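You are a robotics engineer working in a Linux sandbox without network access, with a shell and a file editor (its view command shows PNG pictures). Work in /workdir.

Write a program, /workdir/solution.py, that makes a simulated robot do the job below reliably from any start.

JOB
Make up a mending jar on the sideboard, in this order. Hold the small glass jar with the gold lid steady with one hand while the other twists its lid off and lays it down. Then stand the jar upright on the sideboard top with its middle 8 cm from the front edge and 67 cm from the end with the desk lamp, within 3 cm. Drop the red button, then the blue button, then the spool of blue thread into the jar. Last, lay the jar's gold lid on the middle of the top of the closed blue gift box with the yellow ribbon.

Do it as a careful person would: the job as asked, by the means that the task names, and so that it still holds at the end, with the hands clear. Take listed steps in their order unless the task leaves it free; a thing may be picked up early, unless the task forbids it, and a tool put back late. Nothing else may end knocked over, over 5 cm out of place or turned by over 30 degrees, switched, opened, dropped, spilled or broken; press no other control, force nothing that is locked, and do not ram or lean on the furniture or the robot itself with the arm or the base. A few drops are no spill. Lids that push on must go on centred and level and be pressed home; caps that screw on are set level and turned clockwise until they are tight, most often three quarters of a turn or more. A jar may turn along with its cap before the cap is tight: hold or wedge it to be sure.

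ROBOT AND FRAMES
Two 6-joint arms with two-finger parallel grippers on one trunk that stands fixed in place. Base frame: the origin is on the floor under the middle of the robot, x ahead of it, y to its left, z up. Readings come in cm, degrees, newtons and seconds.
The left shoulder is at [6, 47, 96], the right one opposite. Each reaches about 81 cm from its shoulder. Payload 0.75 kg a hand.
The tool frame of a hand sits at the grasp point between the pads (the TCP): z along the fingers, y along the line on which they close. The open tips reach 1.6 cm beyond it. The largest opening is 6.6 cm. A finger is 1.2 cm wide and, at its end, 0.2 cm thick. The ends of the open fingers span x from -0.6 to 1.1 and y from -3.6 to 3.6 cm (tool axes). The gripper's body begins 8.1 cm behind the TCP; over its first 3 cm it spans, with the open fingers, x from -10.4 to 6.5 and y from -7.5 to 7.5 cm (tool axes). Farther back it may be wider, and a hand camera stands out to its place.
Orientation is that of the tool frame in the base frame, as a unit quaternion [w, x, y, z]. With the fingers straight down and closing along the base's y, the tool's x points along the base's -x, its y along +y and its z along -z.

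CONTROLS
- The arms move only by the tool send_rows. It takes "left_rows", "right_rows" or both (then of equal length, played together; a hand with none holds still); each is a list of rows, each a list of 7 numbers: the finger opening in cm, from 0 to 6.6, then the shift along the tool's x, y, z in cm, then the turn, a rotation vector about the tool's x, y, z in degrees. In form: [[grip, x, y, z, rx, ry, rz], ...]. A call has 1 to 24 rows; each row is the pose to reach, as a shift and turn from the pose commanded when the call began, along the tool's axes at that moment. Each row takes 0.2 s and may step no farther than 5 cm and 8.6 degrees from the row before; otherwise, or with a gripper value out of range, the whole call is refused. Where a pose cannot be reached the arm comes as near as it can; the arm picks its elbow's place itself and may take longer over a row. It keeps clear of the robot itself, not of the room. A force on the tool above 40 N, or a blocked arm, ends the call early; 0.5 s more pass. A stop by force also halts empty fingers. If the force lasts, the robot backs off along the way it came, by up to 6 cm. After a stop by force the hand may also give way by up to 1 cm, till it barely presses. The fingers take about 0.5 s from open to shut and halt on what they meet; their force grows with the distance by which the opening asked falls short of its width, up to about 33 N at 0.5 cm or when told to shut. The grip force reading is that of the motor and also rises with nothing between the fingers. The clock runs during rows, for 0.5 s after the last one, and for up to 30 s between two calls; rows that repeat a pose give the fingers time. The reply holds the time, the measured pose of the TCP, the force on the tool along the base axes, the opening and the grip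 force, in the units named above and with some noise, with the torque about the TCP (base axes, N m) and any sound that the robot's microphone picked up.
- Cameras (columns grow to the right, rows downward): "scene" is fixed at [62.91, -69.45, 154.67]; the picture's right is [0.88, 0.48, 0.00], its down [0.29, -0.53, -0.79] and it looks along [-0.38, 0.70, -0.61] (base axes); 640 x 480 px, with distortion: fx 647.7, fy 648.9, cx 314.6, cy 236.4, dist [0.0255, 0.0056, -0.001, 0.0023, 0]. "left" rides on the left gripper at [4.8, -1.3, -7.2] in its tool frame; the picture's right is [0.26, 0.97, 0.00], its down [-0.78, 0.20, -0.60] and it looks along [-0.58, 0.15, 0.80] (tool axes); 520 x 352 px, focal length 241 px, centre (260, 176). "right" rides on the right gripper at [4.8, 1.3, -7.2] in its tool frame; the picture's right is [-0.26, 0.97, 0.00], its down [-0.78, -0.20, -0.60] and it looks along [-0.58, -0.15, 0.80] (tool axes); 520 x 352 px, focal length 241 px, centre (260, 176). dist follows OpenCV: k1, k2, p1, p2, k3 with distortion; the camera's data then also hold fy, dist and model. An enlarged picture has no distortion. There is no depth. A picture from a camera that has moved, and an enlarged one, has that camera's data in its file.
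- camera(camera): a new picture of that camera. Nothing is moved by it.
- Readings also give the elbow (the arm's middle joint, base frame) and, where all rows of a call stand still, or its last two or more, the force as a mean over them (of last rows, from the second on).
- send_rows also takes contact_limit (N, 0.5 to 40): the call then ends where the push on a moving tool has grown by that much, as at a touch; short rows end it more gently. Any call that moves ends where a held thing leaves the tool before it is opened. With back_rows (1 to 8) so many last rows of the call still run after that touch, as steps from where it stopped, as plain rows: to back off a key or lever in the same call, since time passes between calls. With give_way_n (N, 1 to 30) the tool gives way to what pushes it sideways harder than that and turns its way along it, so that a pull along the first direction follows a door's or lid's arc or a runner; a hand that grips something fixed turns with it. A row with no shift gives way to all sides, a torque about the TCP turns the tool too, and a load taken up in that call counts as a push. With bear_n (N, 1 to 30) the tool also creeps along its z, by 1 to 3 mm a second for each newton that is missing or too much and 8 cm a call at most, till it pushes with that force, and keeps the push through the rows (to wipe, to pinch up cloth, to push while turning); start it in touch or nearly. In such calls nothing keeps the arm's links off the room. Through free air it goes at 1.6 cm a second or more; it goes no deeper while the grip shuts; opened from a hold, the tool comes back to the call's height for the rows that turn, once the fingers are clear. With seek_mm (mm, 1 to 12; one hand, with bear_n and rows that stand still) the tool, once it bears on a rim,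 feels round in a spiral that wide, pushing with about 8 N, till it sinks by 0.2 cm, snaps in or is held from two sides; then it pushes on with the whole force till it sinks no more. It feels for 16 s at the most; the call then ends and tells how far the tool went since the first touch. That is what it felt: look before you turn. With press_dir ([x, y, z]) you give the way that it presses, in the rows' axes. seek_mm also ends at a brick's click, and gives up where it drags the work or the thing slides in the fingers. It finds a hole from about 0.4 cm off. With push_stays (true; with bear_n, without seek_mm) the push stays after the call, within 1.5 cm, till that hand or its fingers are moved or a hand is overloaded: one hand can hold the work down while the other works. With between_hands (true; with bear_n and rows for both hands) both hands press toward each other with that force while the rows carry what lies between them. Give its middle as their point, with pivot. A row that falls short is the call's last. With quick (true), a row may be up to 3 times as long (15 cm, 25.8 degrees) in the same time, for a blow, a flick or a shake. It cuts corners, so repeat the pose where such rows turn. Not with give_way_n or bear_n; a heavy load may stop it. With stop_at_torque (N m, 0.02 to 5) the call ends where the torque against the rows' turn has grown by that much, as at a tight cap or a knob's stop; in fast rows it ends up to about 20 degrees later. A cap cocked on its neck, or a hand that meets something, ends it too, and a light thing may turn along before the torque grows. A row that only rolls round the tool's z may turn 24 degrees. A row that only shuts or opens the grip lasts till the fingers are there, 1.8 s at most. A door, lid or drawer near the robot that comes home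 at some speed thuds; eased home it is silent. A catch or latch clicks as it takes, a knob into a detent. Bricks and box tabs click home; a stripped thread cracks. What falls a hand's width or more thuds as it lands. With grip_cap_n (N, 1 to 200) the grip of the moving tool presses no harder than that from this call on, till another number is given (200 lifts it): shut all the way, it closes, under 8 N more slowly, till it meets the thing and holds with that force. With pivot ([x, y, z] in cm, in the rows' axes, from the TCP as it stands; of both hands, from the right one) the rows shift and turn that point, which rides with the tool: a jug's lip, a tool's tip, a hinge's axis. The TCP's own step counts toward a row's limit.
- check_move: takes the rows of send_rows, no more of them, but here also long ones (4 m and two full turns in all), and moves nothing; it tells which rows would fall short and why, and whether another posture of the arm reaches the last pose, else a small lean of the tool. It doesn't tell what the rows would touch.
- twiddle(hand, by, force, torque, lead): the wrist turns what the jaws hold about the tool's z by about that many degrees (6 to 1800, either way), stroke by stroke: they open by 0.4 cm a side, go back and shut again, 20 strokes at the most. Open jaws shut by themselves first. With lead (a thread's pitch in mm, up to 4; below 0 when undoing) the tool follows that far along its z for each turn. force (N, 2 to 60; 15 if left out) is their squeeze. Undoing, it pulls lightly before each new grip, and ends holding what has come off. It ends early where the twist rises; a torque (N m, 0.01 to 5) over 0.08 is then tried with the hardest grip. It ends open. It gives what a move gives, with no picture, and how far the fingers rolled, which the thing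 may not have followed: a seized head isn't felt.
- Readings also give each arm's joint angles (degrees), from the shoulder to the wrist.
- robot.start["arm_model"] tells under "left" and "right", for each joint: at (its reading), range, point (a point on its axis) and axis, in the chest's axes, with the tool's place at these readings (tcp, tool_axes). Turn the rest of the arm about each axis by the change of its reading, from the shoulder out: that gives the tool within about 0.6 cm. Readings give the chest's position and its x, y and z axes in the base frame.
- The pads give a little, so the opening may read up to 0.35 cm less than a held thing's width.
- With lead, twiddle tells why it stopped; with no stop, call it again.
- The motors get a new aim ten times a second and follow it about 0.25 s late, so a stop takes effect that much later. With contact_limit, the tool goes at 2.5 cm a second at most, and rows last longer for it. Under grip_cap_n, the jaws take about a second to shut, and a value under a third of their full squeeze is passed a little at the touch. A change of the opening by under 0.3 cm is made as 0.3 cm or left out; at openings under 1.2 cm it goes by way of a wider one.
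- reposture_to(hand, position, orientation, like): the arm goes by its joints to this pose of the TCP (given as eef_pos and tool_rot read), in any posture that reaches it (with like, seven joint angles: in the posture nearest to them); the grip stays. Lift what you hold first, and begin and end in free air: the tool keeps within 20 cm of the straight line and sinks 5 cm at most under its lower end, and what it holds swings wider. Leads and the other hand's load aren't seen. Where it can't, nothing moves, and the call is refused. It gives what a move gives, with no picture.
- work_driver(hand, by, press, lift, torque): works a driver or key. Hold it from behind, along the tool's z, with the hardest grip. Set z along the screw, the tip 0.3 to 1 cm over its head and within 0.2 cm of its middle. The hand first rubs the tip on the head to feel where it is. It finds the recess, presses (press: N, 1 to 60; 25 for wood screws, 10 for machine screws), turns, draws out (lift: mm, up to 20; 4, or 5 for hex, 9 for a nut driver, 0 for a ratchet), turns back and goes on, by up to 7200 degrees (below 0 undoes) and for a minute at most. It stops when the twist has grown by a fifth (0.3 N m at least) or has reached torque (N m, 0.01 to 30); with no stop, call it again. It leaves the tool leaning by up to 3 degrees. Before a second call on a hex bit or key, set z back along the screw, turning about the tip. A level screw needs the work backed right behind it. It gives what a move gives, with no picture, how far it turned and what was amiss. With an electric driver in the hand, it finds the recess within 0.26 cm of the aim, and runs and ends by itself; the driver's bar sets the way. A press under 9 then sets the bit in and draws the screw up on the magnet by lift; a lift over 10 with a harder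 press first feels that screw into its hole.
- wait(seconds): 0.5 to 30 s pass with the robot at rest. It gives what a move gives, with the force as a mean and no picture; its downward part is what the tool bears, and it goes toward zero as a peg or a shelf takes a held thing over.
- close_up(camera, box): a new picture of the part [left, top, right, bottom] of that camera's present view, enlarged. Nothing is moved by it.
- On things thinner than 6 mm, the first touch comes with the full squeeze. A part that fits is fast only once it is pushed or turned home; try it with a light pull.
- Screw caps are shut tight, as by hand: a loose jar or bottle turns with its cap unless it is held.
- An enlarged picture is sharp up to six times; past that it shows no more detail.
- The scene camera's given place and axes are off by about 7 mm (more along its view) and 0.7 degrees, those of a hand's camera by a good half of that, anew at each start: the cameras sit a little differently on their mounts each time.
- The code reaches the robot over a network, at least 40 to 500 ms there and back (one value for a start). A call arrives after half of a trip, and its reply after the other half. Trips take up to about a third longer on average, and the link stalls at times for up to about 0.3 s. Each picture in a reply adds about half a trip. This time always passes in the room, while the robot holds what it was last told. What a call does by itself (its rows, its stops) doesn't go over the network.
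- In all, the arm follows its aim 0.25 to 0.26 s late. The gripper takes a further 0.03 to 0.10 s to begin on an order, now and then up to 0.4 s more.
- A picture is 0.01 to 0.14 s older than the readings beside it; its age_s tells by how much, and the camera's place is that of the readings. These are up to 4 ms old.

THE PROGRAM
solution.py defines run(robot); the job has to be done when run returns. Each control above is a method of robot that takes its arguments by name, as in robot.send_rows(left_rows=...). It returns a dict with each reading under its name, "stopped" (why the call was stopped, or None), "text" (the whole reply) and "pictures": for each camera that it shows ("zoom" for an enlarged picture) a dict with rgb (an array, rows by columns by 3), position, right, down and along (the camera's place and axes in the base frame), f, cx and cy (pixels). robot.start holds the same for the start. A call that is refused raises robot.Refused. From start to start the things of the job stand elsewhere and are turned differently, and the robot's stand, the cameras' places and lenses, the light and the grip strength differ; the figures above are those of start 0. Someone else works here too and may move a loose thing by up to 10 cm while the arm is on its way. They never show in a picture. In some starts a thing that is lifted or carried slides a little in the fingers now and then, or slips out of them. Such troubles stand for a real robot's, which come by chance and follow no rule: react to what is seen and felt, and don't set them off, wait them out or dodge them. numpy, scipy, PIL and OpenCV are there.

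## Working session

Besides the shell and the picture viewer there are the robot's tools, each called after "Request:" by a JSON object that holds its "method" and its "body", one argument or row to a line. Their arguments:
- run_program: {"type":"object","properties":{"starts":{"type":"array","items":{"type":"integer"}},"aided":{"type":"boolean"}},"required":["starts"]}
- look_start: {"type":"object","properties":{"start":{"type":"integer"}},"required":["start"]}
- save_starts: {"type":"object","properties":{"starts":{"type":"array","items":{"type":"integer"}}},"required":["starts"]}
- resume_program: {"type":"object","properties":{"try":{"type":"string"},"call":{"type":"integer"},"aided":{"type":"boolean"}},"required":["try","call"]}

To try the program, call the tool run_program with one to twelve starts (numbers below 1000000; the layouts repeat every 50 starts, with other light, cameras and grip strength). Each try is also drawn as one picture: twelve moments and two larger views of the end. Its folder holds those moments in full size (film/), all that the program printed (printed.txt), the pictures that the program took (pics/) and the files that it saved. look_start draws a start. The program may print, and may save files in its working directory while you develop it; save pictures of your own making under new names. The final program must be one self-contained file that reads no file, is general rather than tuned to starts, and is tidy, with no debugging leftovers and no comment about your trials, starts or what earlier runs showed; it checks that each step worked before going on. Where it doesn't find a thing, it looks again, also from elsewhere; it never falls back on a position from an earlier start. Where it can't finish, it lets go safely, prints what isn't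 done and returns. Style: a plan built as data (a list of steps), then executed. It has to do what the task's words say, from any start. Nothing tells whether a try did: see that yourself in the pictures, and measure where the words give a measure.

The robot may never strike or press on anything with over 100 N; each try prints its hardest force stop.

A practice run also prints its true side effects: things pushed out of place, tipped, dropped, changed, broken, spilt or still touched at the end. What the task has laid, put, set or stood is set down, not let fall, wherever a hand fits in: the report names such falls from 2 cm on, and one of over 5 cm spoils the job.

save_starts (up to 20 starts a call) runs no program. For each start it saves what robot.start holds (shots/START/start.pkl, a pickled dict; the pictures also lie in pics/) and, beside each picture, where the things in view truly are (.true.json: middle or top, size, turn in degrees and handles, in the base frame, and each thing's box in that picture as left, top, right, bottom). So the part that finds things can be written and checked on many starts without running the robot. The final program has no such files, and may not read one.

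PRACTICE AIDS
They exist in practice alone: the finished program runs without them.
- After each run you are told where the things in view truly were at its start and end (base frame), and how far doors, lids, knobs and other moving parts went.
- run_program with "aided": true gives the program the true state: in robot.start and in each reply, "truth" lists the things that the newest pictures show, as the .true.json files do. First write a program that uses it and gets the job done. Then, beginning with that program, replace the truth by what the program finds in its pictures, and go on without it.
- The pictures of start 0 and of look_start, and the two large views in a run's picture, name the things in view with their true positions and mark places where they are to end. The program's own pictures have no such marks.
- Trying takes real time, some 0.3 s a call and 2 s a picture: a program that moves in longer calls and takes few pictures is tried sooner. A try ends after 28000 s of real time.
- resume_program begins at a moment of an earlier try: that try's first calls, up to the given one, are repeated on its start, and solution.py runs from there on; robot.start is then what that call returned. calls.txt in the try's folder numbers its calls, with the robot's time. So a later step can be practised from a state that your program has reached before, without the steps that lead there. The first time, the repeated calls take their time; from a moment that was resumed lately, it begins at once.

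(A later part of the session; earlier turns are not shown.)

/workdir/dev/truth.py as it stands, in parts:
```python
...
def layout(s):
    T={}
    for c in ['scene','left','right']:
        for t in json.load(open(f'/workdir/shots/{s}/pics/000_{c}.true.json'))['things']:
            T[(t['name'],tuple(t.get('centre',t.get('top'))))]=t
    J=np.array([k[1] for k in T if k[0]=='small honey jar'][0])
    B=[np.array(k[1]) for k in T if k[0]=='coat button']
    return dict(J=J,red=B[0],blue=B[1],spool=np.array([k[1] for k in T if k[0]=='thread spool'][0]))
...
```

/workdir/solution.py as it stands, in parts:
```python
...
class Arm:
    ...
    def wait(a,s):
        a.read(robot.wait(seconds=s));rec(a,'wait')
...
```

```bash
cd /workdir
mkdir -p src; cat > src/p1_geometry.py <<'E'
"""Make up a mending jar on the sideboard.

The robot first surveys the sideboard and, from the same pictures, works out how far its joint
readings and cameras are off. It then executes PLAN step by step. Every grasp is aimed with the
hand's own camera, and every step is checked before the next one begins.

Lengths are in cm and angles in degrees. A pose is a 4 x 4 matrix in the base frame.
"""
from dataclasses import dataclass, field
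from functools import cached_property

import cv2
import numpy as np
from scipy.optimize import least_squares
from scipy.spatial.transform import Rotation

# Sizes of the furniture and of the things of the job.
TOP_Z = 80.0
BUTTON_R, BUTTON_H = 1.4, 0.5
SPOOL_R, SPOOL_H = 1.4, 4.3
LID_R, LID_H = 2.6, 1.6
JAR_R, JAR_H, JAR_WITH_LID_H = 2.8, 6.4, 6.7
GIFT_HALF, GIFT_H, BOW_H = 6.95, 9.9, 12.3

# The gripper, in tool axes: where its fingers end, and the middle and half width of their ends.
OPEN = 6.6
TIP_Z, TIP_X, TIP_HALF = 1.55, 0.25, 0.58

UP = np.array([0.0, 0.0, 1.0])


class Trouble(Exception):
    """A step cannot be finished."""


# ---------------------------------------------------------------- geometry

def turn(vector):
    """The rotation matrix of a rotation vector."""
    return cv2.Rodrigues(np.radians(np.asarray(vector, float)))[0]


def turn_of(matrix):
    """The rotation vector of a rotation matrix."""
    return Rotation.from_matrix(matrix[:3, :3]).as_rotvec(degrees=True)


def about_y(angle):
    return turn([0, angle, 0])


def about_z(angle):
    return turn([0, 0, angle])


def pose_of(position=(0, 0, 0), axes=np.eye(3)):
    pose = np.eye(4)
    pose[:3, :3], pose[:3, 3] = axes, position
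    return pose


def inverse(pose):
    return pose_of(-pose[:3, :3].T @ pose[:3, 3], pose[:3, :3].T)


def carry(pose, points):
    """Points given in a pose's frame, in the outer frame."""
    return np.asarray(points, float) @ pose[:3, :3].T + pose[:3, 3]


def shifted(pose, shift):
    return pose_of(pose[:3, 3] + shift, pose[:3, :3])


def backed(pose, distance):
    """A tool pose drawn back along its fingers."""
    return shifted(pose, -distance * pose[:3, 2])


def gap(one, other):
    """The distance and the angle between two poses."""
    cosine = (np.trace(one[:3, :3].T @ other[:3, :3]) - 1) / 2
    return norm(one[:3, 3] - other[:3, 3]), np.degrees(np.arccos(np.clip(cosine, -1, 1)))


def pointing(heading, lean, roll=0):
    """Tool axes with the fingers leaning from straight down toward a heading."""
    return about_z(heading) @ about_y(180 - lean) @ about_z(roll)


def norm(vectors):
    return np.linalg.norm(vectors, axis=-1)


def ramp(values, middle, width):
    """A soft step from 0 to 1."""
    return np.clip((values - middle) / width + 0.5, 0, 1)


def ring(radius, z, count=36):
    angles = np.arange(count) * 2 * np.pi / count
    return np.c_[radius * np.cos(angles), radius * np.sin(angles), np.full(count, float(z))]


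def disc(radius, low, high, bevel=0.06):
    """The corners of a cylinder with bevelled edges."""
    return np.concatenate([ring(radius - bevel, low), ring(radius, low + bevel),
                           ring(radius, high - bevel), ring(radius - bevel, high)])


def block(low, high, bevel=0.0):
    """The corners of a box with bevelled edges."""
    corners = np.array([[(low, high)[i >> k & 1][k] for k in range(3)] for i in range(8)], float)
    inward = bevel * np.sign(corners.mean(0) - corners)
    return np.concatenate([corners + inward * (1 - axis) for axis in np.eye(3)])


def grid(xs, ys, z):
    x, y = np.meshgrid(xs, ys, indexing="ij")
    return np.stack([x, y, np.full_like(x, z, dtype=float)], -1)

E
cat > src/p2_arm.py <<'E'

# ---------------------------------------------------------------- the arms

class Arm:
    """One arm: its kinematics, the errors of its readings, and its motions.

    Poses given to and by an arm are true ones, that is, corrected for `offsets`.
    """

    JOINTS = [0, 1, 3, 4, 5, 6]
    STICTION = np.array([0.2, 0.95, 0.65, 0.35, 0.4, 0.3])  # how far each joint trails its aim

    def __init__(self, robot, side):
        self.robot, self.side = robot, side
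        model = robot.start["arm_model"][side]
        chest = np.array(robot.start["chest position"])
        points = np.array(model["point"]) + chest
        tool = pose_of(model["tcp"] + chest, np.array(model["tool_axes"]).T)
        self.shoulder, elbow, wrist = points[1], points[3], points[5]
        self.links = norm(np.diff([self.shoulder, elbow, wrist, tool[:3, 3]], axis=0))
        self.sign = np.sign(model["axis"][0][2])
        self.limits = np.array(model["range"])[self.JOINTS].T
        self.crook = np.degrees(np.arcsin(6.0 / self.links[0]))  # the upper arm is cranked
        self.tool_to_camera = inverse(tool) @ camera_pose(robot.start["pictures"][side])
        self.offsets = np.zeros(6)  # true joint angles less their readings
        self.mount = np.zeros(6)  # shift and turn of the camera from its stated place
        self.grip = OPEN
        self.read(robot.start)
        self.aim, self.trail = self.joints.copy(), np.zeros(6)

    def forward(self, joints):
        waist, shoulder, elbow, roll, bend, twist = joints
        base = about_z(self.sign * waist)
        forearm = base @ about_y(shoulder + elbow)
        axes = forearm @ about_z(self.sign * roll) @ about_y(bend) @ about_z(self.sign * twist)
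        along = np.array([(base @ about_y(shoulder + self.crook))[:, 2], forearm[:, 2], axes[:, 2]])
        return pose_of(self.shoulder + self.links @ along, axes)

    def stretch(self, poses):
        """How far the wrist is from the shoulder at these tool poses."""
        return norm(poses[..., :3, 3] - self.links[2] * poses[..., :3, 2] - self.shoulder)

    def solve(self, pose, like):
        """The joint angles for a pose that are nearest to `like`, or None if it is out of reach."""
        upper, fore, hand = self.links
        wrist = pose[:3, 3] - hand * pose[:3, 2] - self.shoulder
        span = norm(wrist)
        if not 12 < span < upper + fore:
            return None
        waist = np.degrees(np.arctan2(wrist[1], wrist[0]))
        slope = np.degrees(np.arccos(wrist[2] / span))
        first = slope - np.degrees(np.arccos((upper**2 + span**2 - fore**2) / (2 * upper * span)))
        second = slope + np.degrees(np.arccos((fore**2 + span**2 - upper**2) / (2 * fore * span)))
        rest = (about_z(waist) @ about_y(second)).T @ pose[:3, :3]
        bend = np.degrees(np.arccos(np.clip(rest[2, 2], -1, 1)))
        roll = np.degrees(np.arctan2(rest[1, 2], rest[0, 2]))
        twist = np.degrees(np.arctan2(rest[2, 1], -rest[2, 0]))
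        both = np.array([[self.sign * waist, first - self.crook, second - first + self.crook,
                          self.sign * (roll + flip), bend * way, self.sign * (twist + flip)]
                         for flip, way in ((0, 1), (180, -1))])
        both = (both + 180) % 360 - 180
        return min(both, key=lambda joints: np.abs(joints - like).sum())

    def within_limits(self, joints, spare=6):
        return bool(np.all((joints > self.limits[0] + spare) & (joints < self.limits[1] - spare)))

    def read(self, reply):
        side = self.side
        axes = Rotation.from_quat(reply[side + "_tool_rot"], scalar_first=True).as_matrix()
        coarse = np.array(reply[side + "_joint angles"])[self.JOINTS]
        fine = self.solve(pose_of(reply[side + "_eef_pos"], axes), coarse)
        self.joints = fine if fine is not None and np.abs(fine - coarse).max() < 0.6 else coarse
        self.width = reply[side + "_width"]

    @property
    def true_joints(self):
        return self.joints + self.offsets

    @property
    def pose(self):
        return self.forward(self.true_joints)

    def follow(self, path, **options):
        """Go through these true joint angles, one a row, leading each joint by what it trails.

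        Returns whether the arm went all the way without a stop.
        """
        at = self.true_joints
        sag = self.aim - at - self.trail * self.STICTION
        aims, last = [], self.aim
        for joints in path:
            self.trail = np.clip(self.trail + (joints - at) / 0.12, -1, 1)
            aim, at = joints + sag + self.trail * self.STICTION, joints
            distance, angle = gap(self.forward(last), self.forward(aim))
            parts = int(max(distance / 4.5, angle / 8.0)) + 1
            aims += [last + (aim - last) * k / parts for k in range(1, parts + 1)]
            last = aim
        return all(self.send(aims[k:k + 24], **options) for k in range(0, len(aims), 24))

    def send(self, aims, **options):
        origin = inverse(self.forward(self.aim))
        steps = [origin @ self.forward(aim) for aim in aims]
        rows = [[float(v) for v in (self.grip, *step[:3, 3], *turn_of(step))] for step in steps]
        reply = self.robot.send_rows(**{self.side + "_rows": rows}, **options)
        self.read(reply)
        self.aim = aims[-1]
        if reply["stopped"] and "commanded pose is now" in reply["text"]:
            self.aim, self.trail = self.joints.copy(), np.zeros(6)
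        return not reply["stopped"]

    def line(self, start, target, step):
        """The joint angles along a straight way from joint angles `start` to a pose, or None."""
        origin = self.forward(start)
        distance, angle = gap(origin, target)
        swing = turn_of(inverse(origin) @ target)
        count = int(max(distance / step, angle / (2.5 * step))) + 1
        path = [start]
        for share in np.arange(1, count + 1) / count:
            position = origin[:3, 3] + share * (target - origin)[:3, 3]
            joints = self.solve(pose_of(position, origin[:3, :3] @ turn(share * swing)), path[-1])
            if joints is None or not self.within_limits(joints, 1):
                return None
            path.append(joints)
        return path[1:]

    def arc(self, start, end, step=3.0):
        """The joint angles along an even turn of all joints, eased in and out."""
        samples = [self.forward(start + share * (end - start)) for share in np.linspace(0, 1, 9)]
        distance, angle = np.sum([gap(*pair) for pair in zip(samples, samples[1:])], axis=0)
        count = int(1.25 * max(distance / step, angle / (2.2 * step))) + 2
        shares = np.arange(1, count + 1) / count
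        shares = 0.6 * shares + 0.4 * (1 - np.cos(np.pi * shares)) / 2
        return [start + share * (end - start) for share in shares]

    def move(self, target, step=1.5):
        """Go straight to a pose, `step` cm a row."""
        path = self.line(self.true_joints, target, step)
        if path is None:
            raise Trouble(f"the {self.side} hand cannot reach where it has to go")
        return self.follow(path)

    def settle(self, target, step=1.5, within=0.12):
        """Go straight to a pose and take out what friction and sag leave."""
        for _ in range(5):
            distance, angle = gap(self.pose, target)
            if distance < within and angle < 8 * within:
                break
            self.move(target, step)
        return gap(self.pose, target)[0] < 4 * within

    def set_grip(self, opening, **options):
        """Open or shut the fingers where the hand is; returns the opening that they reach."""
        self.grip = float(np.clip(opening, 0, OPEN))
        self.send([self.aim] * 2, **options)
        return self.width

    def rest(self, seconds=0.5):
        self.read(self.robot.wait(seconds=seconds))

E
cat > src/p3_vision.py <<'E'

# ---------------------------------------------------------------- pictures

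def camera_pose(picture):
    return pose_of(picture["position"],
                   np.column_stack([picture["right"], picture["down"], picture["along"]]))


def nudge(six):
    """The pose of a small shift and turn."""
    return pose_of(six[:3], turn(six[3:]))


def sample(image, pixels):
    """An image's values between its pixels; 0 outside."""
    flat = (pixels.reshape(-1, 2) - 0.5).astype(np.float32)
    rows = np.pad(flat, ((0, -len(flat) % 512), (0, 0))).reshape(-1, 512, 2)
    values = cv2.remap(image, rows, None, cv2.INTER_LINEAR)
    return values.reshape(-1, *image.shape[2:])[:len(flat)].reshape(pixels.shape[:-1] + image.shape[2:])


class FixedCamera:
    def __init__(self):
        self.mount = np.zeros(6)


class View:
    """A picture without distortion, and where it was taken from. `owner` carries the camera."""

    def __init__(self, picture, owner):
        self.owner, self.stated = owner, camera_pose(picture)
        self.rgb, self.focal = picture["rgb"], picture["f"]
        self.centre = np.array([picture["cx"], picture["cy"]])
        if "dist" in picture:
            x, y = self.centre - 0.5
            lens, plain = (np.array([[self.focal, 0, x], [0, f, y], [0, 0, 1]])
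                           for f in (picture["fy"], self.focal))
            self.rgb = cv2.undistort(self.rgb, lens, np.array(picture["dist"]), None, plain)
        self.size = np.array(self.rgb.shape[1::-1])
        self.on_hand = isinstance(owner, Arm)
        if self.on_hand:
            fine = owner.solve(self.stated @ inverse(owner.tool_to_camera), owner.joints)
            self.joints, self.width = owner.joints if fine is None else fine, owner.width

    @property
    def tool(self):
        return self.owner.forward(self.joints + self.owner.offsets)

    @property
    def pose(self):
        held_at = self.tool @ self.owner.tool_to_camera if self.on_hand else self.stated
        return held_at @ nudge(self.owner.mount)

    def project(self, points, pose=None):
        local = carry(inverse(self.pose if pose is None else pose), points)
        return local[..., :2] / np.maximum(local[..., 2:], 0.3) * self.focal + self.centre

    @cached_property
    def smooth(self):
        return cv2.GaussianBlur(self.rgb.astype(np.float32) / 255, (0, 0), 0.7)

    @cached_property
    def colours(self):
        """For each colour of the job, how much each pixel is of it, from 0 to 1."""
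        hue, vivid, bright = cv2.split(cv2.cvtColor(self.smooth, cv2.COLOR_RGB2HSV))
        hue = (hue + 60) % 360 - 60

        def band(low, high):
            return ramp(hue, low, 4) * (1 - ramp(hue, high, 4))

        wood = band(0, 33) * ramp(vivid, 0.17, 0.08) * (1 - ramp(vivid, 0.56, 0.08))
        usual = np.median(bright[wood > 0.9]) if np.sum(wood > 0.9) > 500 else 0.35
        found = {
            "wood": wood * ramp(bright, 0.12, 0.06),
            "red": band(-15, 13) * ramp(vivid, 0.53, 0.1) * ramp(bright, 0.2, 0.1),
            "blue": band(200, 227) * ramp(vivid, 0.35, 0.12) * ramp(bright, 0.1, 0.08),
            "stain": band(227, 300) * ramp(vivid, 0.12, 0.1),
            "gold": band(34, 55) * ramp(vivid, 0.46, 0.1) * ramp(bright, 0.22, 0.1),
            "white": (1 - ramp(vivid, 0.27, 0.1)) * ramp(bright, min(1.4 * usual, 0.7), 0.12),
        }
        found["blue or white"] = np.maximum(found["blue"], found["white"])
        found["blue or gold"] = np.maximum(found["blue"], found["gold"])
        return found

    @property
    def clear(self):
        """1 where the hand's own fingers do not cover the picture."""
        mask = np.ones(self.rgb.shape[:2], np.float32)
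        if self.on_hand:
            camera = self.owner.tool_to_camera @ nudge(self.owner.mount)
            for side in (-1, 1):
                pixels = np.clip(self.project(finger(self.width, side, 0.08), camera), -2e4, 2e4)
                cv2.fillConvexPoly(mask, cv2.convexHull(pixels.astype(np.int32)), 0)
        return mask


def finger(opening, side, margin=0.0):
    """The corners of one finger, in tool axes."""
    sections = [(TIP_Z + margin, TIP_X - TIP_HALF, TIP_X + TIP_HALF, 0.0, 0.2),
                (-4.8, -2.5, 2.45, 0.55, 2.6), (-6.6, -2.0, 2.0, 0.55, 2.6)]
    return np.array([(x, side * (opening / 2 + y), z) for z, left, right, inner, outer in sections
                     for x in (left - margin, right + margin) for y in (inner - margin, outer + margin)])


# ---------------------------------------------------------------- finding things

@dataclass
class Shape:
    """What a thing looks like, in a frame at the middle of its foot."""
    colour: str
    parts: list  # the corners of its convex parts
    marks: list  # (colour, points that show it)
    radius: float
    height: float


def button_shape(colour):
    return Shape(colour, [disc(BUTTON_R, 0, BUTTON_H, 0.1)], [(colour, ring(1.0, BUTTON_H, 10))],
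                 BUTTON_R, BUTTON_H)


SHAPES = {
    "red button": button_shape("red"),
    "blue button": button_shape("blue"),
    "spool": Shape("blue or white", [disc(SPOOL_R, 0, 0.4), disc(SPOOL_R, SPOOL_H - 0.4, SPOOL_H)],
                   [("white", ring(0.9, SPOOL_H, 10)), ("blue", ring(0.5, 1.0, 6))], SPOOL_R, SPOOL_H),
    "lid": Shape("gold", [disc(LID_R, 0, LID_H, 0.1)],
                 [("gold", np.r_[ring(2.2, LID_H, 12), ring(1.0, LID_H, 4)])], LID_R, LID_H),
    "gift box": Shape("blue",
                      [block((-6.55, -6.55, 0), (6.55, 6.55, 7.2), 0.1),
                       block((-GIFT_HALF, -GIFT_HALF, 7.1), (GIFT_HALF, GIFT_HALF, GIFT_H), 0.2)],
                      [("blue or gold", np.r_[ring(6.3, GIFT_H, 16), ring(6.0, 0.7, 16)]),
                       ("blue", ring(5.5, GIFT_H, 8)[1::2]), ("gold", ring(0.3, BOW_H - 1, 4))],
                      GIFT_HALF * 1.42, GIFT_H),
}


def likeness(view, shape, places):
    """How much the picture looks as if the thing stood at each of these places, up to 1."""
    camera = view.pose
    clear = view.clear
    inside = np.ones(len(places))
    for colour, points in shape.marks:
        pixels = view.project(places[:, None] + points, camera)
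        seen = sample(clear, pixels).mean(1)
        inside = np.minimum(inside, sample(view.colours[colour] * clear, pixels).mean(1)
                            / np.maximum(seen, 0.7))
    likely = np.flatnonzero(inside > 0.3)
    middle = places[likely] + UP * shape.height / 2
    sight = middle - camera[:3, 3]
    sight /= norm(sight)[:, None]
    across = np.cross(sight, UP + [1e-3, 0, 0])
    across /= norm(across)[:, None]
    wide = shape.radius + 0.45
    tall = shape.radius * np.abs(sight[:, 2]) + shape.height / 2 * norm(sight[:, :2]) + 0.55
    halo = ring(1, 0, 16)
    around = (middle[:, None] + wide * halo[:, :1] * across[:, None]
              + (tall[:, None] * np.cross(sight, across))[:, None] * halo[:, 1:2])
    spill = view.colours["blue or white" if shape.colour == "blue" else shape.colour]
    score = np.zeros(len(places))
    if len(likely):
        score[likely] = inside[likely] - sample(spill, view.project(around, camera)).mean(1)
    return score


def search(view, shape, middle, reach):
    """The place within `reach` of `middle`, at its height, that looks most like the thing."""
    steps = np.arange(-reach, reach, max(0.3, shape.radius / 12))
    places = grid(middle[0] + steps, middle[1] + steps, middle[2]).reshape(-1, 3)
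    first = view.colours[shape.marks[0][0]]
    hint = sample(cv2.dilate(first, np.ones((9, 9))), view.project(places + shape.marks[0][1][0]))
    places = places[hint > 0.3]
    if not len(places):
        return middle, 0.0
    score = likeness(view, shape, places)
    best = places[score.argmax()]
    peak = (score > score.max() - 0.08) & (norm(places - best) < shape.radius)
    return places[peak].mean(0), score.max()


@dataclass
class Outline:
    """Points on a thing's outline: in its own frame, as found in a view, and the normals there."""
    view: View
    points: np.ndarray
    pixels: np.ndarray
    normals: np.ndarray
    share: float = 1.0  # of the whole outline

    def misfit(self, pose):
        return np.sum((self.view.project(carry(pose, self.points)) - self.pixels) * self.normals, 1)


def silhouette(view, parts, pose):
    """Evenly spread points on the outlines of convex parts, their pixels and outward normals."""
    camera = view.pose
    points, normals = [], []
    for part in parts:
        pixels = view.project(carry(pose, part), camera)
        order = cv2.convexHull(pixels.astype(np.float32), clockwise=False, returnPoints=False)[:, 0]
        order = np.r_[order, order[0]]
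        edges = np.diff(pixels[order], axis=0)
        ends = np.r_[0, np.cumsum(norm(edges))]
        count = int(np.clip(ends[-1] / 3, 12, 80))
        at = (np.arange(count) + 0.5) * ends[-1] / count
        points.append(np.column_stack([np.interp(at, ends, part[order, k]) for k in range(3)]))
        edge = edges[np.searchsorted(ends, at) - 1]
        normals.append(edge[:, ::-1] * [1, -1] / norm(edge)[:, None])
    points = np.concatenate(points)
    return points, view.project(carry(pose, points), camera), np.concatenate(normals)


def find_edges(image, member, pixels, normals, reach):
    """Along each normal, the place within `reach` pixels where `member` ends, and how clearly."""
    steps = np.arange(-reach - 4, reach + 4.1, 0.5)
    rays = pixels[:, None] + normals[:, None] * steps[:, None]
    belongs, values = sample(member, rays), sample(image, rays).reshape(*rays.shape[:2], -1)
    drop = belongs[:, :-8] - belongs[:, 8:]
    slope = norm(values[:, 5:-3] - values[:, 3:-5])
    rows = np.arange(len(pixels))[:, None]
    best = np.argmax((drop * slope)[:, 4:-4], 1)[:, None] + 4
    window = best + np.arange(-4, 5)
    weights = slope[rows, window] ** 3 + 1e-12
    offsets = np.sum(weights * steps[window + 4], 1) / weights.sum(1)
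    return pixels + normals * offsets[:, None], drop[rows, best][:, 0]


def trace(view, shape, pose, reach):
    """The thing's outline in a view, looked for within `reach` pixels of where `pose` puts it."""
    points, pixels, normals = silhouette(view, shape.parts, pose)
    found, drop = find_edges(view.smooth, view.colours[shape.colour], pixels, normals, reach)
    clear = view.clear
    good = (drop > 0.5) & (sample(clear, found + 3 * normals) > 0.99) & (sample(clear, found) > 0.99)
    return Outline(view, points[good], found[good], normals[good], good.mean())


def moved(pose, six):
    """A pose shifted along, and turned in place about, the base axes."""
    return pose_of(pose[:3, 3] + six[:3], turn(six[3:]) @ pose[:3, :3])


def fit(views, shape, pose, leeway, reach=0.6):
    """The pose that fits the thing's outline best, and the share of the outline that bears it out.

    `leeway` is how far `pose` may be off along and about each base axis.
    """
    leeway = np.array(leeway, float)
    change = np.zeros(6)
    for narrowing in (1, 0.5, 0.25, 0.1):
        now = moved(pose, change * leeway)
        scales = [view.focal / norm(view.pose[:3, 3] - now[:3, 3]) for view in views]
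        outlines = [trace(view, shape, now, round(max(2, reach * narrowing * scale)))
                    for view, scale in zip(views, scales)]

        def misfits(x):
            return [outline.misfit(moved(pose, x * leeway)) / scale
                    for outline, scale in zip(outlines, scales)]

        change = least_squares(lambda x: np.r_[np.concatenate(misfits(x)) / 0.05, x], change,
                               loss="soft_l1", f_scale=1 + 3 * narrowing, x_scale=1.0).x
    support = max(outline.share * np.mean(np.abs(off) < max(0.1, 1.2 / scale)) if len(off) else 0
                  for outline, off, scale in zip(outlines, misfits(change), scales))
    return moved(pose, change * leeway), support

E
cat > dev/off.py <<'E'
# offline harness
import sys,pickle,glob,json,os,time
sys.path.insert(0,'/workdir/dev'); from mont import mont; from truth import *
for f in sorted(glob.glob('/workdir/src/p*.py')): exec(compile(open(f).read(),f,'exec'))
np.set_printoptions(precision=2,suppress=True,linewidth=200)
class Fake:
    def __init__(s,st): s.start=st
def start_of(s): return pickle.load(open(f'/workdir/shots/{s}/start.pkl','rb'))
def draw(view,outs=(),pts=(),k=1.):
    im=cv2.resize(view.rgb[...,::-1],None,fx=k,fy=k,interpolation=cv2.INTER_CUBIC).copy()
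    for o in outs:
        for u in o.pixels: cv2.circle(im,tuple(int(v) for v in (u*k-.5)*16),12,(0,255,0),-1,cv2.LINE_AA,4)
    for U in pts:
        for u in np.clip(U,-1e3,3e3): cv2.circle(im,tuple(int(v) for v in (u*k-.5)*16),12,(255,0,255),-1,cv2.LINE_AA,4)
    return im
E
cat > dev/t1.py <<'E'
exec(open('/workdir/dev/off.py').read())
t=time.time();rows=[]
for s in STARTS:
    st=start_of(s);l=layout(s);rb=Fake(st);J=l['J']
    own={'left':Arm(rb,'left'),'right':Arm(rb,'right'),'scene':FixedCamera()}
    if s==0: a=own['left'];print(a.links,a.crook,a.tool_to_camera,a.joints,a.pose[:3,3])
    T={'red button':l['red'],'blue button':l['blue'],'spool':l['spool'],'lid':J,'gift box':J}
    for c in own:
        v=View(st['pictures'][c],own[c])
        for n,p in T.items():
            z=97.4 if n=='lid' else 80
            q,sc=search(v,SHAPES[n],np.array([45,0,z]),45)
            rows.append((s,c,n,sc,norm(q[:2]-p[:2])))
print(time.time()-t)
for n in T:
    r=[x for x in rows if x[2]==n]
    print(n,'scene ok scores',np.sort([x[3] for x in r if x[4]<4 and x[1]=='scene'])[:8],'n',sum(x[4]<4 and x[1]=='scene' for x in r),'hand',sum(x[4]<6 and x[1]!='scene' and x[3]>.6 for x in r))
    print('   wrong',[(x[0],x[1],round(float(x[3]),2),round(x[4])) for x in r if x[4]>=4 and x[3]>.45])
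E
python3 dev/t1.py
```

```text
[30.58 30.   19.97] 11.313724104182747 [[ 0.26 -0.77 -0.58  4.81]
 [ 0.97  0.21  0.15 -1.36]
 [ 0.   -0.6   0.8  -7.2 ]
 [ 0.    0.    0.    1.  ]] [ 59.48  10.57  53.5   -0.04 116.44  59.35] [ 25.4  14.1 117.5]
5.437150478363037
red button scene ok scores [0.37 0.93 0.95 0.99 1.   1.   1.   1.  ] n 29 hand 29
   wrong [(7, 'right', 0.99, 6), (24, 'right', 0.81, 5)]
blue button scene ok scores [0.77 0.88 0.9  0.96 0.96 0.99 1.   1.  ] n 28 hand 35
   wrong [(1, 'left', 0.86, 19), (3, 'left', 0.57, 27), (3, 'right', 1.0, 5), (4, 'right', 1.0, 5), (6, 'left', 0.54, 25), (6, 'right', 0.99, 14), (7, 'left', 0.54, 11), (7, 'right', 0.53, 12), (8, 'right', 1.0, 4), (9, 'left', 1.0, 4), (10, 'left', 0.79, 16), (10, 'right', 0.97, 16), (12, 'left', 0.61, 15), (14, 'left', 0.54, 23), (15, 'left', 0.55, 13), (15, 'right', 0.74, 12), (16, 'right', 1.0, 4), (19, 'left', 0.54, 9), (22, 'left', 0.75, 5), (23, 'left', 0.55, 19), (25, 'left', 0.6, 18), (26, 'left', 0.68, 12), (26, 'scene', 0.9, 15), (27, 'left', 0.88, 4), (28, 'left', 0.58, 33)]
spool scene ok scores [0.59 0.59 0.65 0.81 0.81 0.81 0.86 0.87] n 29 hand 28
   wrong [(3, 'right', 1.0, 7), (4, 'right', 1.0, 5), (6, 'left', 0.82, 4), (7, 'right', 0.92, 5), (21, 'right', 0.99, 4)]
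lid scene ok scores [0.7  0.77 0.78 0.79 0.82 0.82 0.83 0.86] n 29 hand 25
   wrong [(2, 'right', 0.49, 58), (17, 'right', 0.65, 60), (26, 'right', 0.46, 58)]
gift box scene ok scores [0.64 0.69 0.74 0.74 0.77 0.78 0.78 0.79] n 29 hand 27
   wrong [(2, 'right', 0.53, 6), (5, 'right', 0.49, 8), (6, 'left', 0.97, 4), (10, 'left', 0.58, 7), (13, 'right', 0.67, 5)]
```

```bash
cd /workdir; ls -la . src dev runs; wc -l src/*
```

```text
.:
total 44
drwxr-xr-x  8 agent agent 4096 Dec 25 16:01 .
drwxr-xr-x 22 root  root  4096 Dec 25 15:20 ..
drwxr-xr-x  2 agent agent 4096 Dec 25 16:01 dev
drwxr-xr-x  2 agent agent 4096 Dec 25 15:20 pics
drwxr-xr-x  8 agent agent 4096 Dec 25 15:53 runs
drwxr-xr-x 31 agent agent 4096 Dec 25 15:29 shots
-rw-r--r--  1 agent agent 5172 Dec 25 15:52 solution.py
drwxr-xr-x  2 agent agent 4096 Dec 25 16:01 src
drwxr-xr-x  3 agent agent 4096 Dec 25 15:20 start0

dev:
total 8092
drwxr-xr-x 2 agent agent    4096 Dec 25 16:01 .
drwxr-xr-x 8 agent agent    4096 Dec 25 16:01 ..
-rw-r--r-- 1 agent agent    1434 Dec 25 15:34 camerr.py
-rw-r--r-- 1 agent agent    1868 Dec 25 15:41 cols.py
-rw-r--r-- 1 agent agent    1391 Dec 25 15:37 e1.py
-rw-r--r-- 1 agent agent    1292 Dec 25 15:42 e2.py
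-rw-r--r-- 1 agent agent    1130 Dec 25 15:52 e3.py
-rw-r--r-- 1 agent agent    1381 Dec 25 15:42 fitmodel.py
-rw-r--r-- 1 agent agent    4042 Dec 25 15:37 lib0.py
-rw-r--r-- 1 agent agent  980729 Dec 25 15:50 m1.png
-rw-r--r-- 1 agent agent 4118677 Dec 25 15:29 m2.png
-rw-r--r-- 1 agent agent 3104223 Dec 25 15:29 m3.png
-rw-r--r-- 1 agent agent     854 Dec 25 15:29 mont.py
-rw-r--r-- 1 agent agent     813 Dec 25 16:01 off.py
-rw-r--r-- 1 agent agent    4420 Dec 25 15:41 pnp.py
-rw-r--r-- 1 agent agent    2387 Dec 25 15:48 search.py
-rw-r--r-- 1 agent agent    1820 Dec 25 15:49 search2.py
-rw-r--r-- 1 agent agent    1001 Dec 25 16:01 t1.py
-rw-r--r-- 1 agent agent     510 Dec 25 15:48 truth.py
-rw-r--r-- 1 agent agent     910 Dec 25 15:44 v2.py
-rw-r--r-- 1 agent agent    1378 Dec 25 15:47 wire.py

runs:
total 32
drwxr-xr-x 8 agent agent 4096 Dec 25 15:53 .
drwxr-xr-x 8 agent agent 4096 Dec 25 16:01 ..
drwxr-xr-x 3 agent agent 4096 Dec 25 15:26 002_start1
drwxr-xr-x 4 agent agent 4096 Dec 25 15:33 004_start0
drwxr-xr-x 4 agent agent 4096 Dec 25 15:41 005_start23
drwxr-xr-x 4 agent agent 4096 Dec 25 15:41 005_start4
drwxr-xr-x 4 agent agent 4096 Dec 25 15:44 006_start24
drwxr-xr-x 4 agent agent 4096 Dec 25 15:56 007_start0

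src:
total 32
drwxr-xr-x 2 agent agent  4096 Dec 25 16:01 .
drwxr-xr-x 8 agent agent  4096 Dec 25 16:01 ..
-rw-r--r-- 1 agent agent  3653 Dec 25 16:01 p1_geometry.py
-rw-r--r-- 1 agent agent  7815 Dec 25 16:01 p2_arm.py
-rw-r--r-- 1 agent agent 11877 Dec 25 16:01 p3_vision.py
  121 src/p1_geometry.py
  159 src/p2_arm.py
  264 src/p3_vision.py
  544 total
```

```bash
cd /workdir; cat src/p1_geometry.py src/p2_arm.py
```

```text
"""Make up a mending jar on the sideboard.

The robot first surveys the sideboard and, from the same pictures, works out how far its joint
readings and cameras are off. It then executes PLAN step by step. Every grasp is aimed with the
hand's own camera, and every step is checked before the next one begins.

Lengths are in cm and angles in degrees. A pose is a 4 x 4 matrix in the base frame.
"""
from dataclasses import dataclass, field
from functools import cached_property

import cv2
import numpy as np
from scipy.optimize import least_squares
from scipy.spatial.transform import Rotation

# Sizes of the furniture and of the things of the job.
TOP_Z = 80.0
BUTTON_R, BUTTON_H = 1.4, 0.5
SPOOL_R, SPOOL_H = 1.4, 4.3
LID_R, LID_H = 2.6, 1.6
JAR_R, JAR_H, JAR_WITH_LID_H = 2.8, 6.4, 6.7
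GIFT_HALF, GIFT_H, BOW_H = 6.95, 9.9, 12.3

# The gripper, in tool axes: where its fingers end, and the middle and half width of their ends.
OPEN = 6.6
TIP_Z, TIP_X, TIP_HALF = 1.55, 0.25, 0.58

UP = np.array([0.0, 0.0, 1.0])


class Trouble(Exception):
    """A step cannot be finished."""


# ---------------------------------------------------------------- geometry

def turn(vector):
    """The rotation matrix of a rotation vector."""
    return cv2.Rodrigues(np.radians(np.asarray(vector, float)))[0]


def turn_of(matrix):
    """The rotation vector of a rotation matrix."""
    return Rotation.from_matrix(matrix[:3, :3]).as_rotvec(degrees=True)


def about_y(angle):
    return turn([0, angle, 0])


def about_z(angle):
    return turn([0, 0, angle])


def pose_of(position=(0, 0, 0), axes=np.eye(3)):
    pose = np.eye(4)
    pose[:3, :3], pose[:3, 3] = axes, position
    return pose


def inverse(pose):
    return pose_of(-pose[:3, :3].T @ pose[:3, 3], pose[:3, :3].T)


def carry(pose, points):
    """Points given in a pose's frame, in the outer frame."""
    return np.asarray(points, float) @ pose[:3, :3].T + pose[:3, 3]


def shifted(pose, shift):
    return pose_of(pose[:3, 3] + shift, pose[:3, :3])


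def backed(pose, distance):
    """A tool pose drawn back along its fingers."""
    return shifted(pose, -distance * pose[:3, 2])


def gap(one, other):
    """The distance and the angle between two poses."""
    cosine = (np.trace(one[:3, :3].T @ other[:3, :3]) - 1) / 2
    return norm(one[:3, 3] - other[:3, 3]), np.degrees(np.arccos(np.clip(cosine, -1, 1)))


def pointing(heading, lean, roll=0):
    """Tool axes with the fingers leaning from straight down toward a heading."""
    return about_z(heading) @ about_y(180 - lean) @ about_z(roll)


def norm(vectors):
    return np.linalg.norm(vectors, axis=-1)


def ramp(values, middle, width):
    """A soft step from 0 to 1."""
    return np.clip((values - middle) / width + 0.5, 0, 1)


def ring(radius, z, count=36):
    angles = np.arange(count) * 2 * np.pi / count
    return np.c_[radius * np.cos(angles), radius * np.sin(angles), np.full(count, float(z))]


def disc(radius, low, high, bevel=0.06):
    """The corners of a cylinder with bevelled edges."""
    return np.concatenate([ring(radius - bevel, low), ring(radius, low + bevel),
                           ring(radius, high - bevel), ring(radius - bevel, high)])


def block(low, high, bevel=0.0):
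    """The corners of a box with bevelled edges."""
    corners = np.array([[(low, high)[i >> k & 1][k] for k in range(3)] for i in range(8)], float)
    inward = bevel * np.sign(corners.mean(0) - corners)
    return np.concatenate([corners + inward * (1 - axis) for axis in np.eye(3)])


def grid(xs, ys, z):
    x, y = np.meshgrid(xs, ys, indexing="ij")
    return np.stack([x, y, np.full_like(x, z, dtype=float)], -1)


# ---------------------------------------------------------------- the arms

class Arm:
    """One arm: its kinematics, the errors of its readings, and its motions.

    Poses given to and by an arm are true ones, that is, corrected for `offsets`.
    """

    JOINTS = [0, 1, 3, 4, 5, 6]
    STICTION = np.array([0.2, 0.95, 0.65, 0.35, 0.4, 0.3])  # how far each joint trails its aim

    def __init__(self, robot, side):
        self.robot, self.side = robot, side
        model = robot.start["arm_model"][side]
        chest = np.array(robot.start["chest position"])
        points = np.array(model["point"]) + chest
        tool = pose_of(model["tcp"] + chest, np.array(model["tool_axes"]).T)
        self.shoulder, elbow, wrist = points[1], points[3], points[5]
        self.links = norm(np.diff([self.shoulder, elbow, wrist, tool[:3, 3]], axis=0))
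        self.sign = np.sign(model["axis"][0][2])
        self.limits = np.array(model["range"])[self.JOINTS].T
        self.crook = np.degrees(np.arcsin(6.0 / self.links[0]))  # the upper arm is cranked
        self.tool_to_camera = inverse(tool) @ camera_pose(robot.start["pictures"][side])
        self.offsets = np.zeros(6)  # true joint angles less their readings
        self.mount = np.zeros(6)  # shift and turn of the camera from its stated place
        self.grip = OPEN
        self.read(robot.start)
        self.aim, self.trail = self.joints.copy(), np.zeros(6)

    def forward(self, joints):
        waist, shoulder, elbow, roll, bend, twist = joints
        base = about_z(self.sign * waist)
        forearm = base @ about_y(shoulder + elbow)
        axes = forearm @ about_z(self.sign * roll) @ about_y(bend) @ about_z(self.sign * twist)
        along = np.array([(base @ about_y(shoulder + self.crook))[:, 2], forearm[:, 2], axes[:, 2]])
        return pose_of(self.shoulder + self.links @ along, axes)

    def stretch(self, poses):
        """How far the wrist is from the shoulder at these tool poses."""
        return norm(poses[..., :3, 3] - self.links[2] * poses[..., :3, 2] - self.shoulder)

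    def solve(self, pose, like):
        """The joint angles for a pose that are nearest to `like`, or None if it is out of reach."""
        upper, fore, hand = self.links
        wrist = pose[:3, 3] - hand * pose[:3, 2] - self.shoulder
        span = norm(wrist)
        if not 12 < span < upper + fore:
            return None
        waist = np.degrees(np.arctan2(wrist[1], wrist[0]))
        slope = np.degrees(np.arccos(wrist[2] / span))
        first = slope - np.degrees(np.arccos((upper**2 + span**2 - fore**2) / (2 * upper * span)))
        second = slope + np.degrees(np.arccos((fore**2 + span**2 - upper**2) / (2 * fore * span)))
        rest = (about_z(waist) @ about_y(second)).T @ pose[:3, :3]
        bend = np.degrees(np.arccos(np.clip(rest[2, 2], -1, 1)))
        roll = np.degrees(np.arctan2(rest[1, 2], rest[0, 2]))
        twist = np.degrees(np.arctan2(rest[2, 1], -rest[2, 0]))
        both = np.array([[self.sign * waist, first - self.crook, second - first + self.crook,
                          self.sign * (roll + flip), bend * way, self.sign * (twist + flip)]
                         for flip, way in ((0, 1), (180, -1))])
        both = (both + 180) % 360 - 180
        return min(both, key=lambda joints: np.abs(joints - like).sum())

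    def within_limits(self, joints, spare=6):
        return bool(np.all((joints > self.limits[0] + spare) & (joints < self.limits[1] - spare)))

    def read(self, reply):
        side = self.side
        axes = Rotation.from_quat(reply[side + "_tool_rot"], scalar_first=True).as_matrix()
        coarse = np.array(reply[side + "_joint angles"])[self.JOINTS]
        fine = self.solve(pose_of(reply[side + "_eef_pos"], axes), coarse)
        self.joints = fine if fine is not None and np.abs(fine - coarse).max() < 0.6 else coarse
        self.width = reply[side + "_width"]

    @property
    def true_joints(self):
        return self.joints + self.offsets

    @property
    def pose(self):
        return self.forward(self.true_joints)

    def follow(self, path, **options):
        """Go through these true joint angles, one a row, leading each joint by what it trails.

        Returns whether the arm went all the way without a stop.
        """
        at = self.true_joints
        sag = self.aim - at - self.trail * self.STICTION
        aims, last = [], self.aim
        for joints in path:
            self.trail = np.clip(self.trail + (joints - at) / 0.12, -1, 1)
            aim, at = joints + sag + self.trail * self.STICTION, joints
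            distance, angle = gap(self.forward(last), self.forward(aim))
            parts = int(max(distance / 4.5, angle / 8.0)) + 1
            aims += [last + (aim - last) * k / parts for k in range(1, parts + 1)]
            last = aim
        return all(self.send(aims[k:k + 24], **options) for k in range(0, len(aims), 24))

    def send(self, aims, **options):
        origin = inverse(self.forward(self.aim))
        steps = [origin @ self.forward(aim) for aim in aims]
        rows = [[float(v) for v in (self.grip, *step[:3, 3], *turn_of(step))] for step in steps]
        reply = self.robot.send_rows(**{self.side + "_rows": rows}, **options)
        self.read(reply)
        self.aim = aims[-1]
        if reply["stopped"] and "commanded pose is now" in reply["text"]:
            self.aim, self.trail = self.joints.copy(), np.zeros(6)
        return not reply["stopped"]

    def line(self, start, target, step):
        """The joint angles along a straight way from joint angles `start` to a pose, or None."""
        origin = self.forward(start)
        distance, angle = gap(origin, target)
        swing = turn_of(inverse(origin) @ target)
        count = int(max(distance / step, angle / (2.5 * step))) + 1
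        path = [start]
        for share in np.arange(1, count + 1) / count:
            position = origin[:3, 3] + share * (target - origin)[:3, 3]
            joints = self.solve(pose_of(position, origin[:3, :3] @ turn(share * swing)), path[-1])
            if joints is None or not self.within_limits(joints, 1):
                return None
            path.append(joints)
        return path[1:]

    def arc(self, start, end, step=3.0):
        """The joint angles along an even turn of all joints, eased in and out."""
        samples = [self.forward(start + share * (end - start)) for share in np.linspace(0, 1, 9)]
        distance, angle = np.sum([gap(*pair) for pair in zip(samples, samples[1:])], axis=0)
        count = int(1.25 * max(distance / step, angle / (2.2 * step))) + 2
        shares = np.arange(1, count + 1) / count
        shares = 0.6 * shares + 0.4 * (1 - np.cos(np.pi * shares)) / 2
        return [start + share * (end - start) for share in shares]

    def move(self, target, step=1.5):
        """Go straight to a pose, `step` cm a row."""
        path = self.line(self.true_joints, target, step)
        if path is None:
            raise Trouble(f"the {self.side} hand cannot reach where it has to go")
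        return self.follow(path)

    def settle(self, target, step=1.5, within=0.12):
        """Go straight to a pose and take out what friction and sag leave."""
        for _ in range(5):
            distance, angle = gap(self.pose, target)
            if distance < within and angle < 8 * within:
                break
            self.move(target, step)
        return gap(self.pose, target)[0] < 4 * within

    def set_grip(self, opening, **options):
        """Open or shut the fingers where the hand is; returns the opening that they reach."""
        self.grip = float(np.clip(opening, 0, OPEN))
        self.send([self.aim] * 2, **options)
        return self.width

    def rest(self, seconds=0.5):
        self.read(self.robot.wait(seconds=seconds))
```

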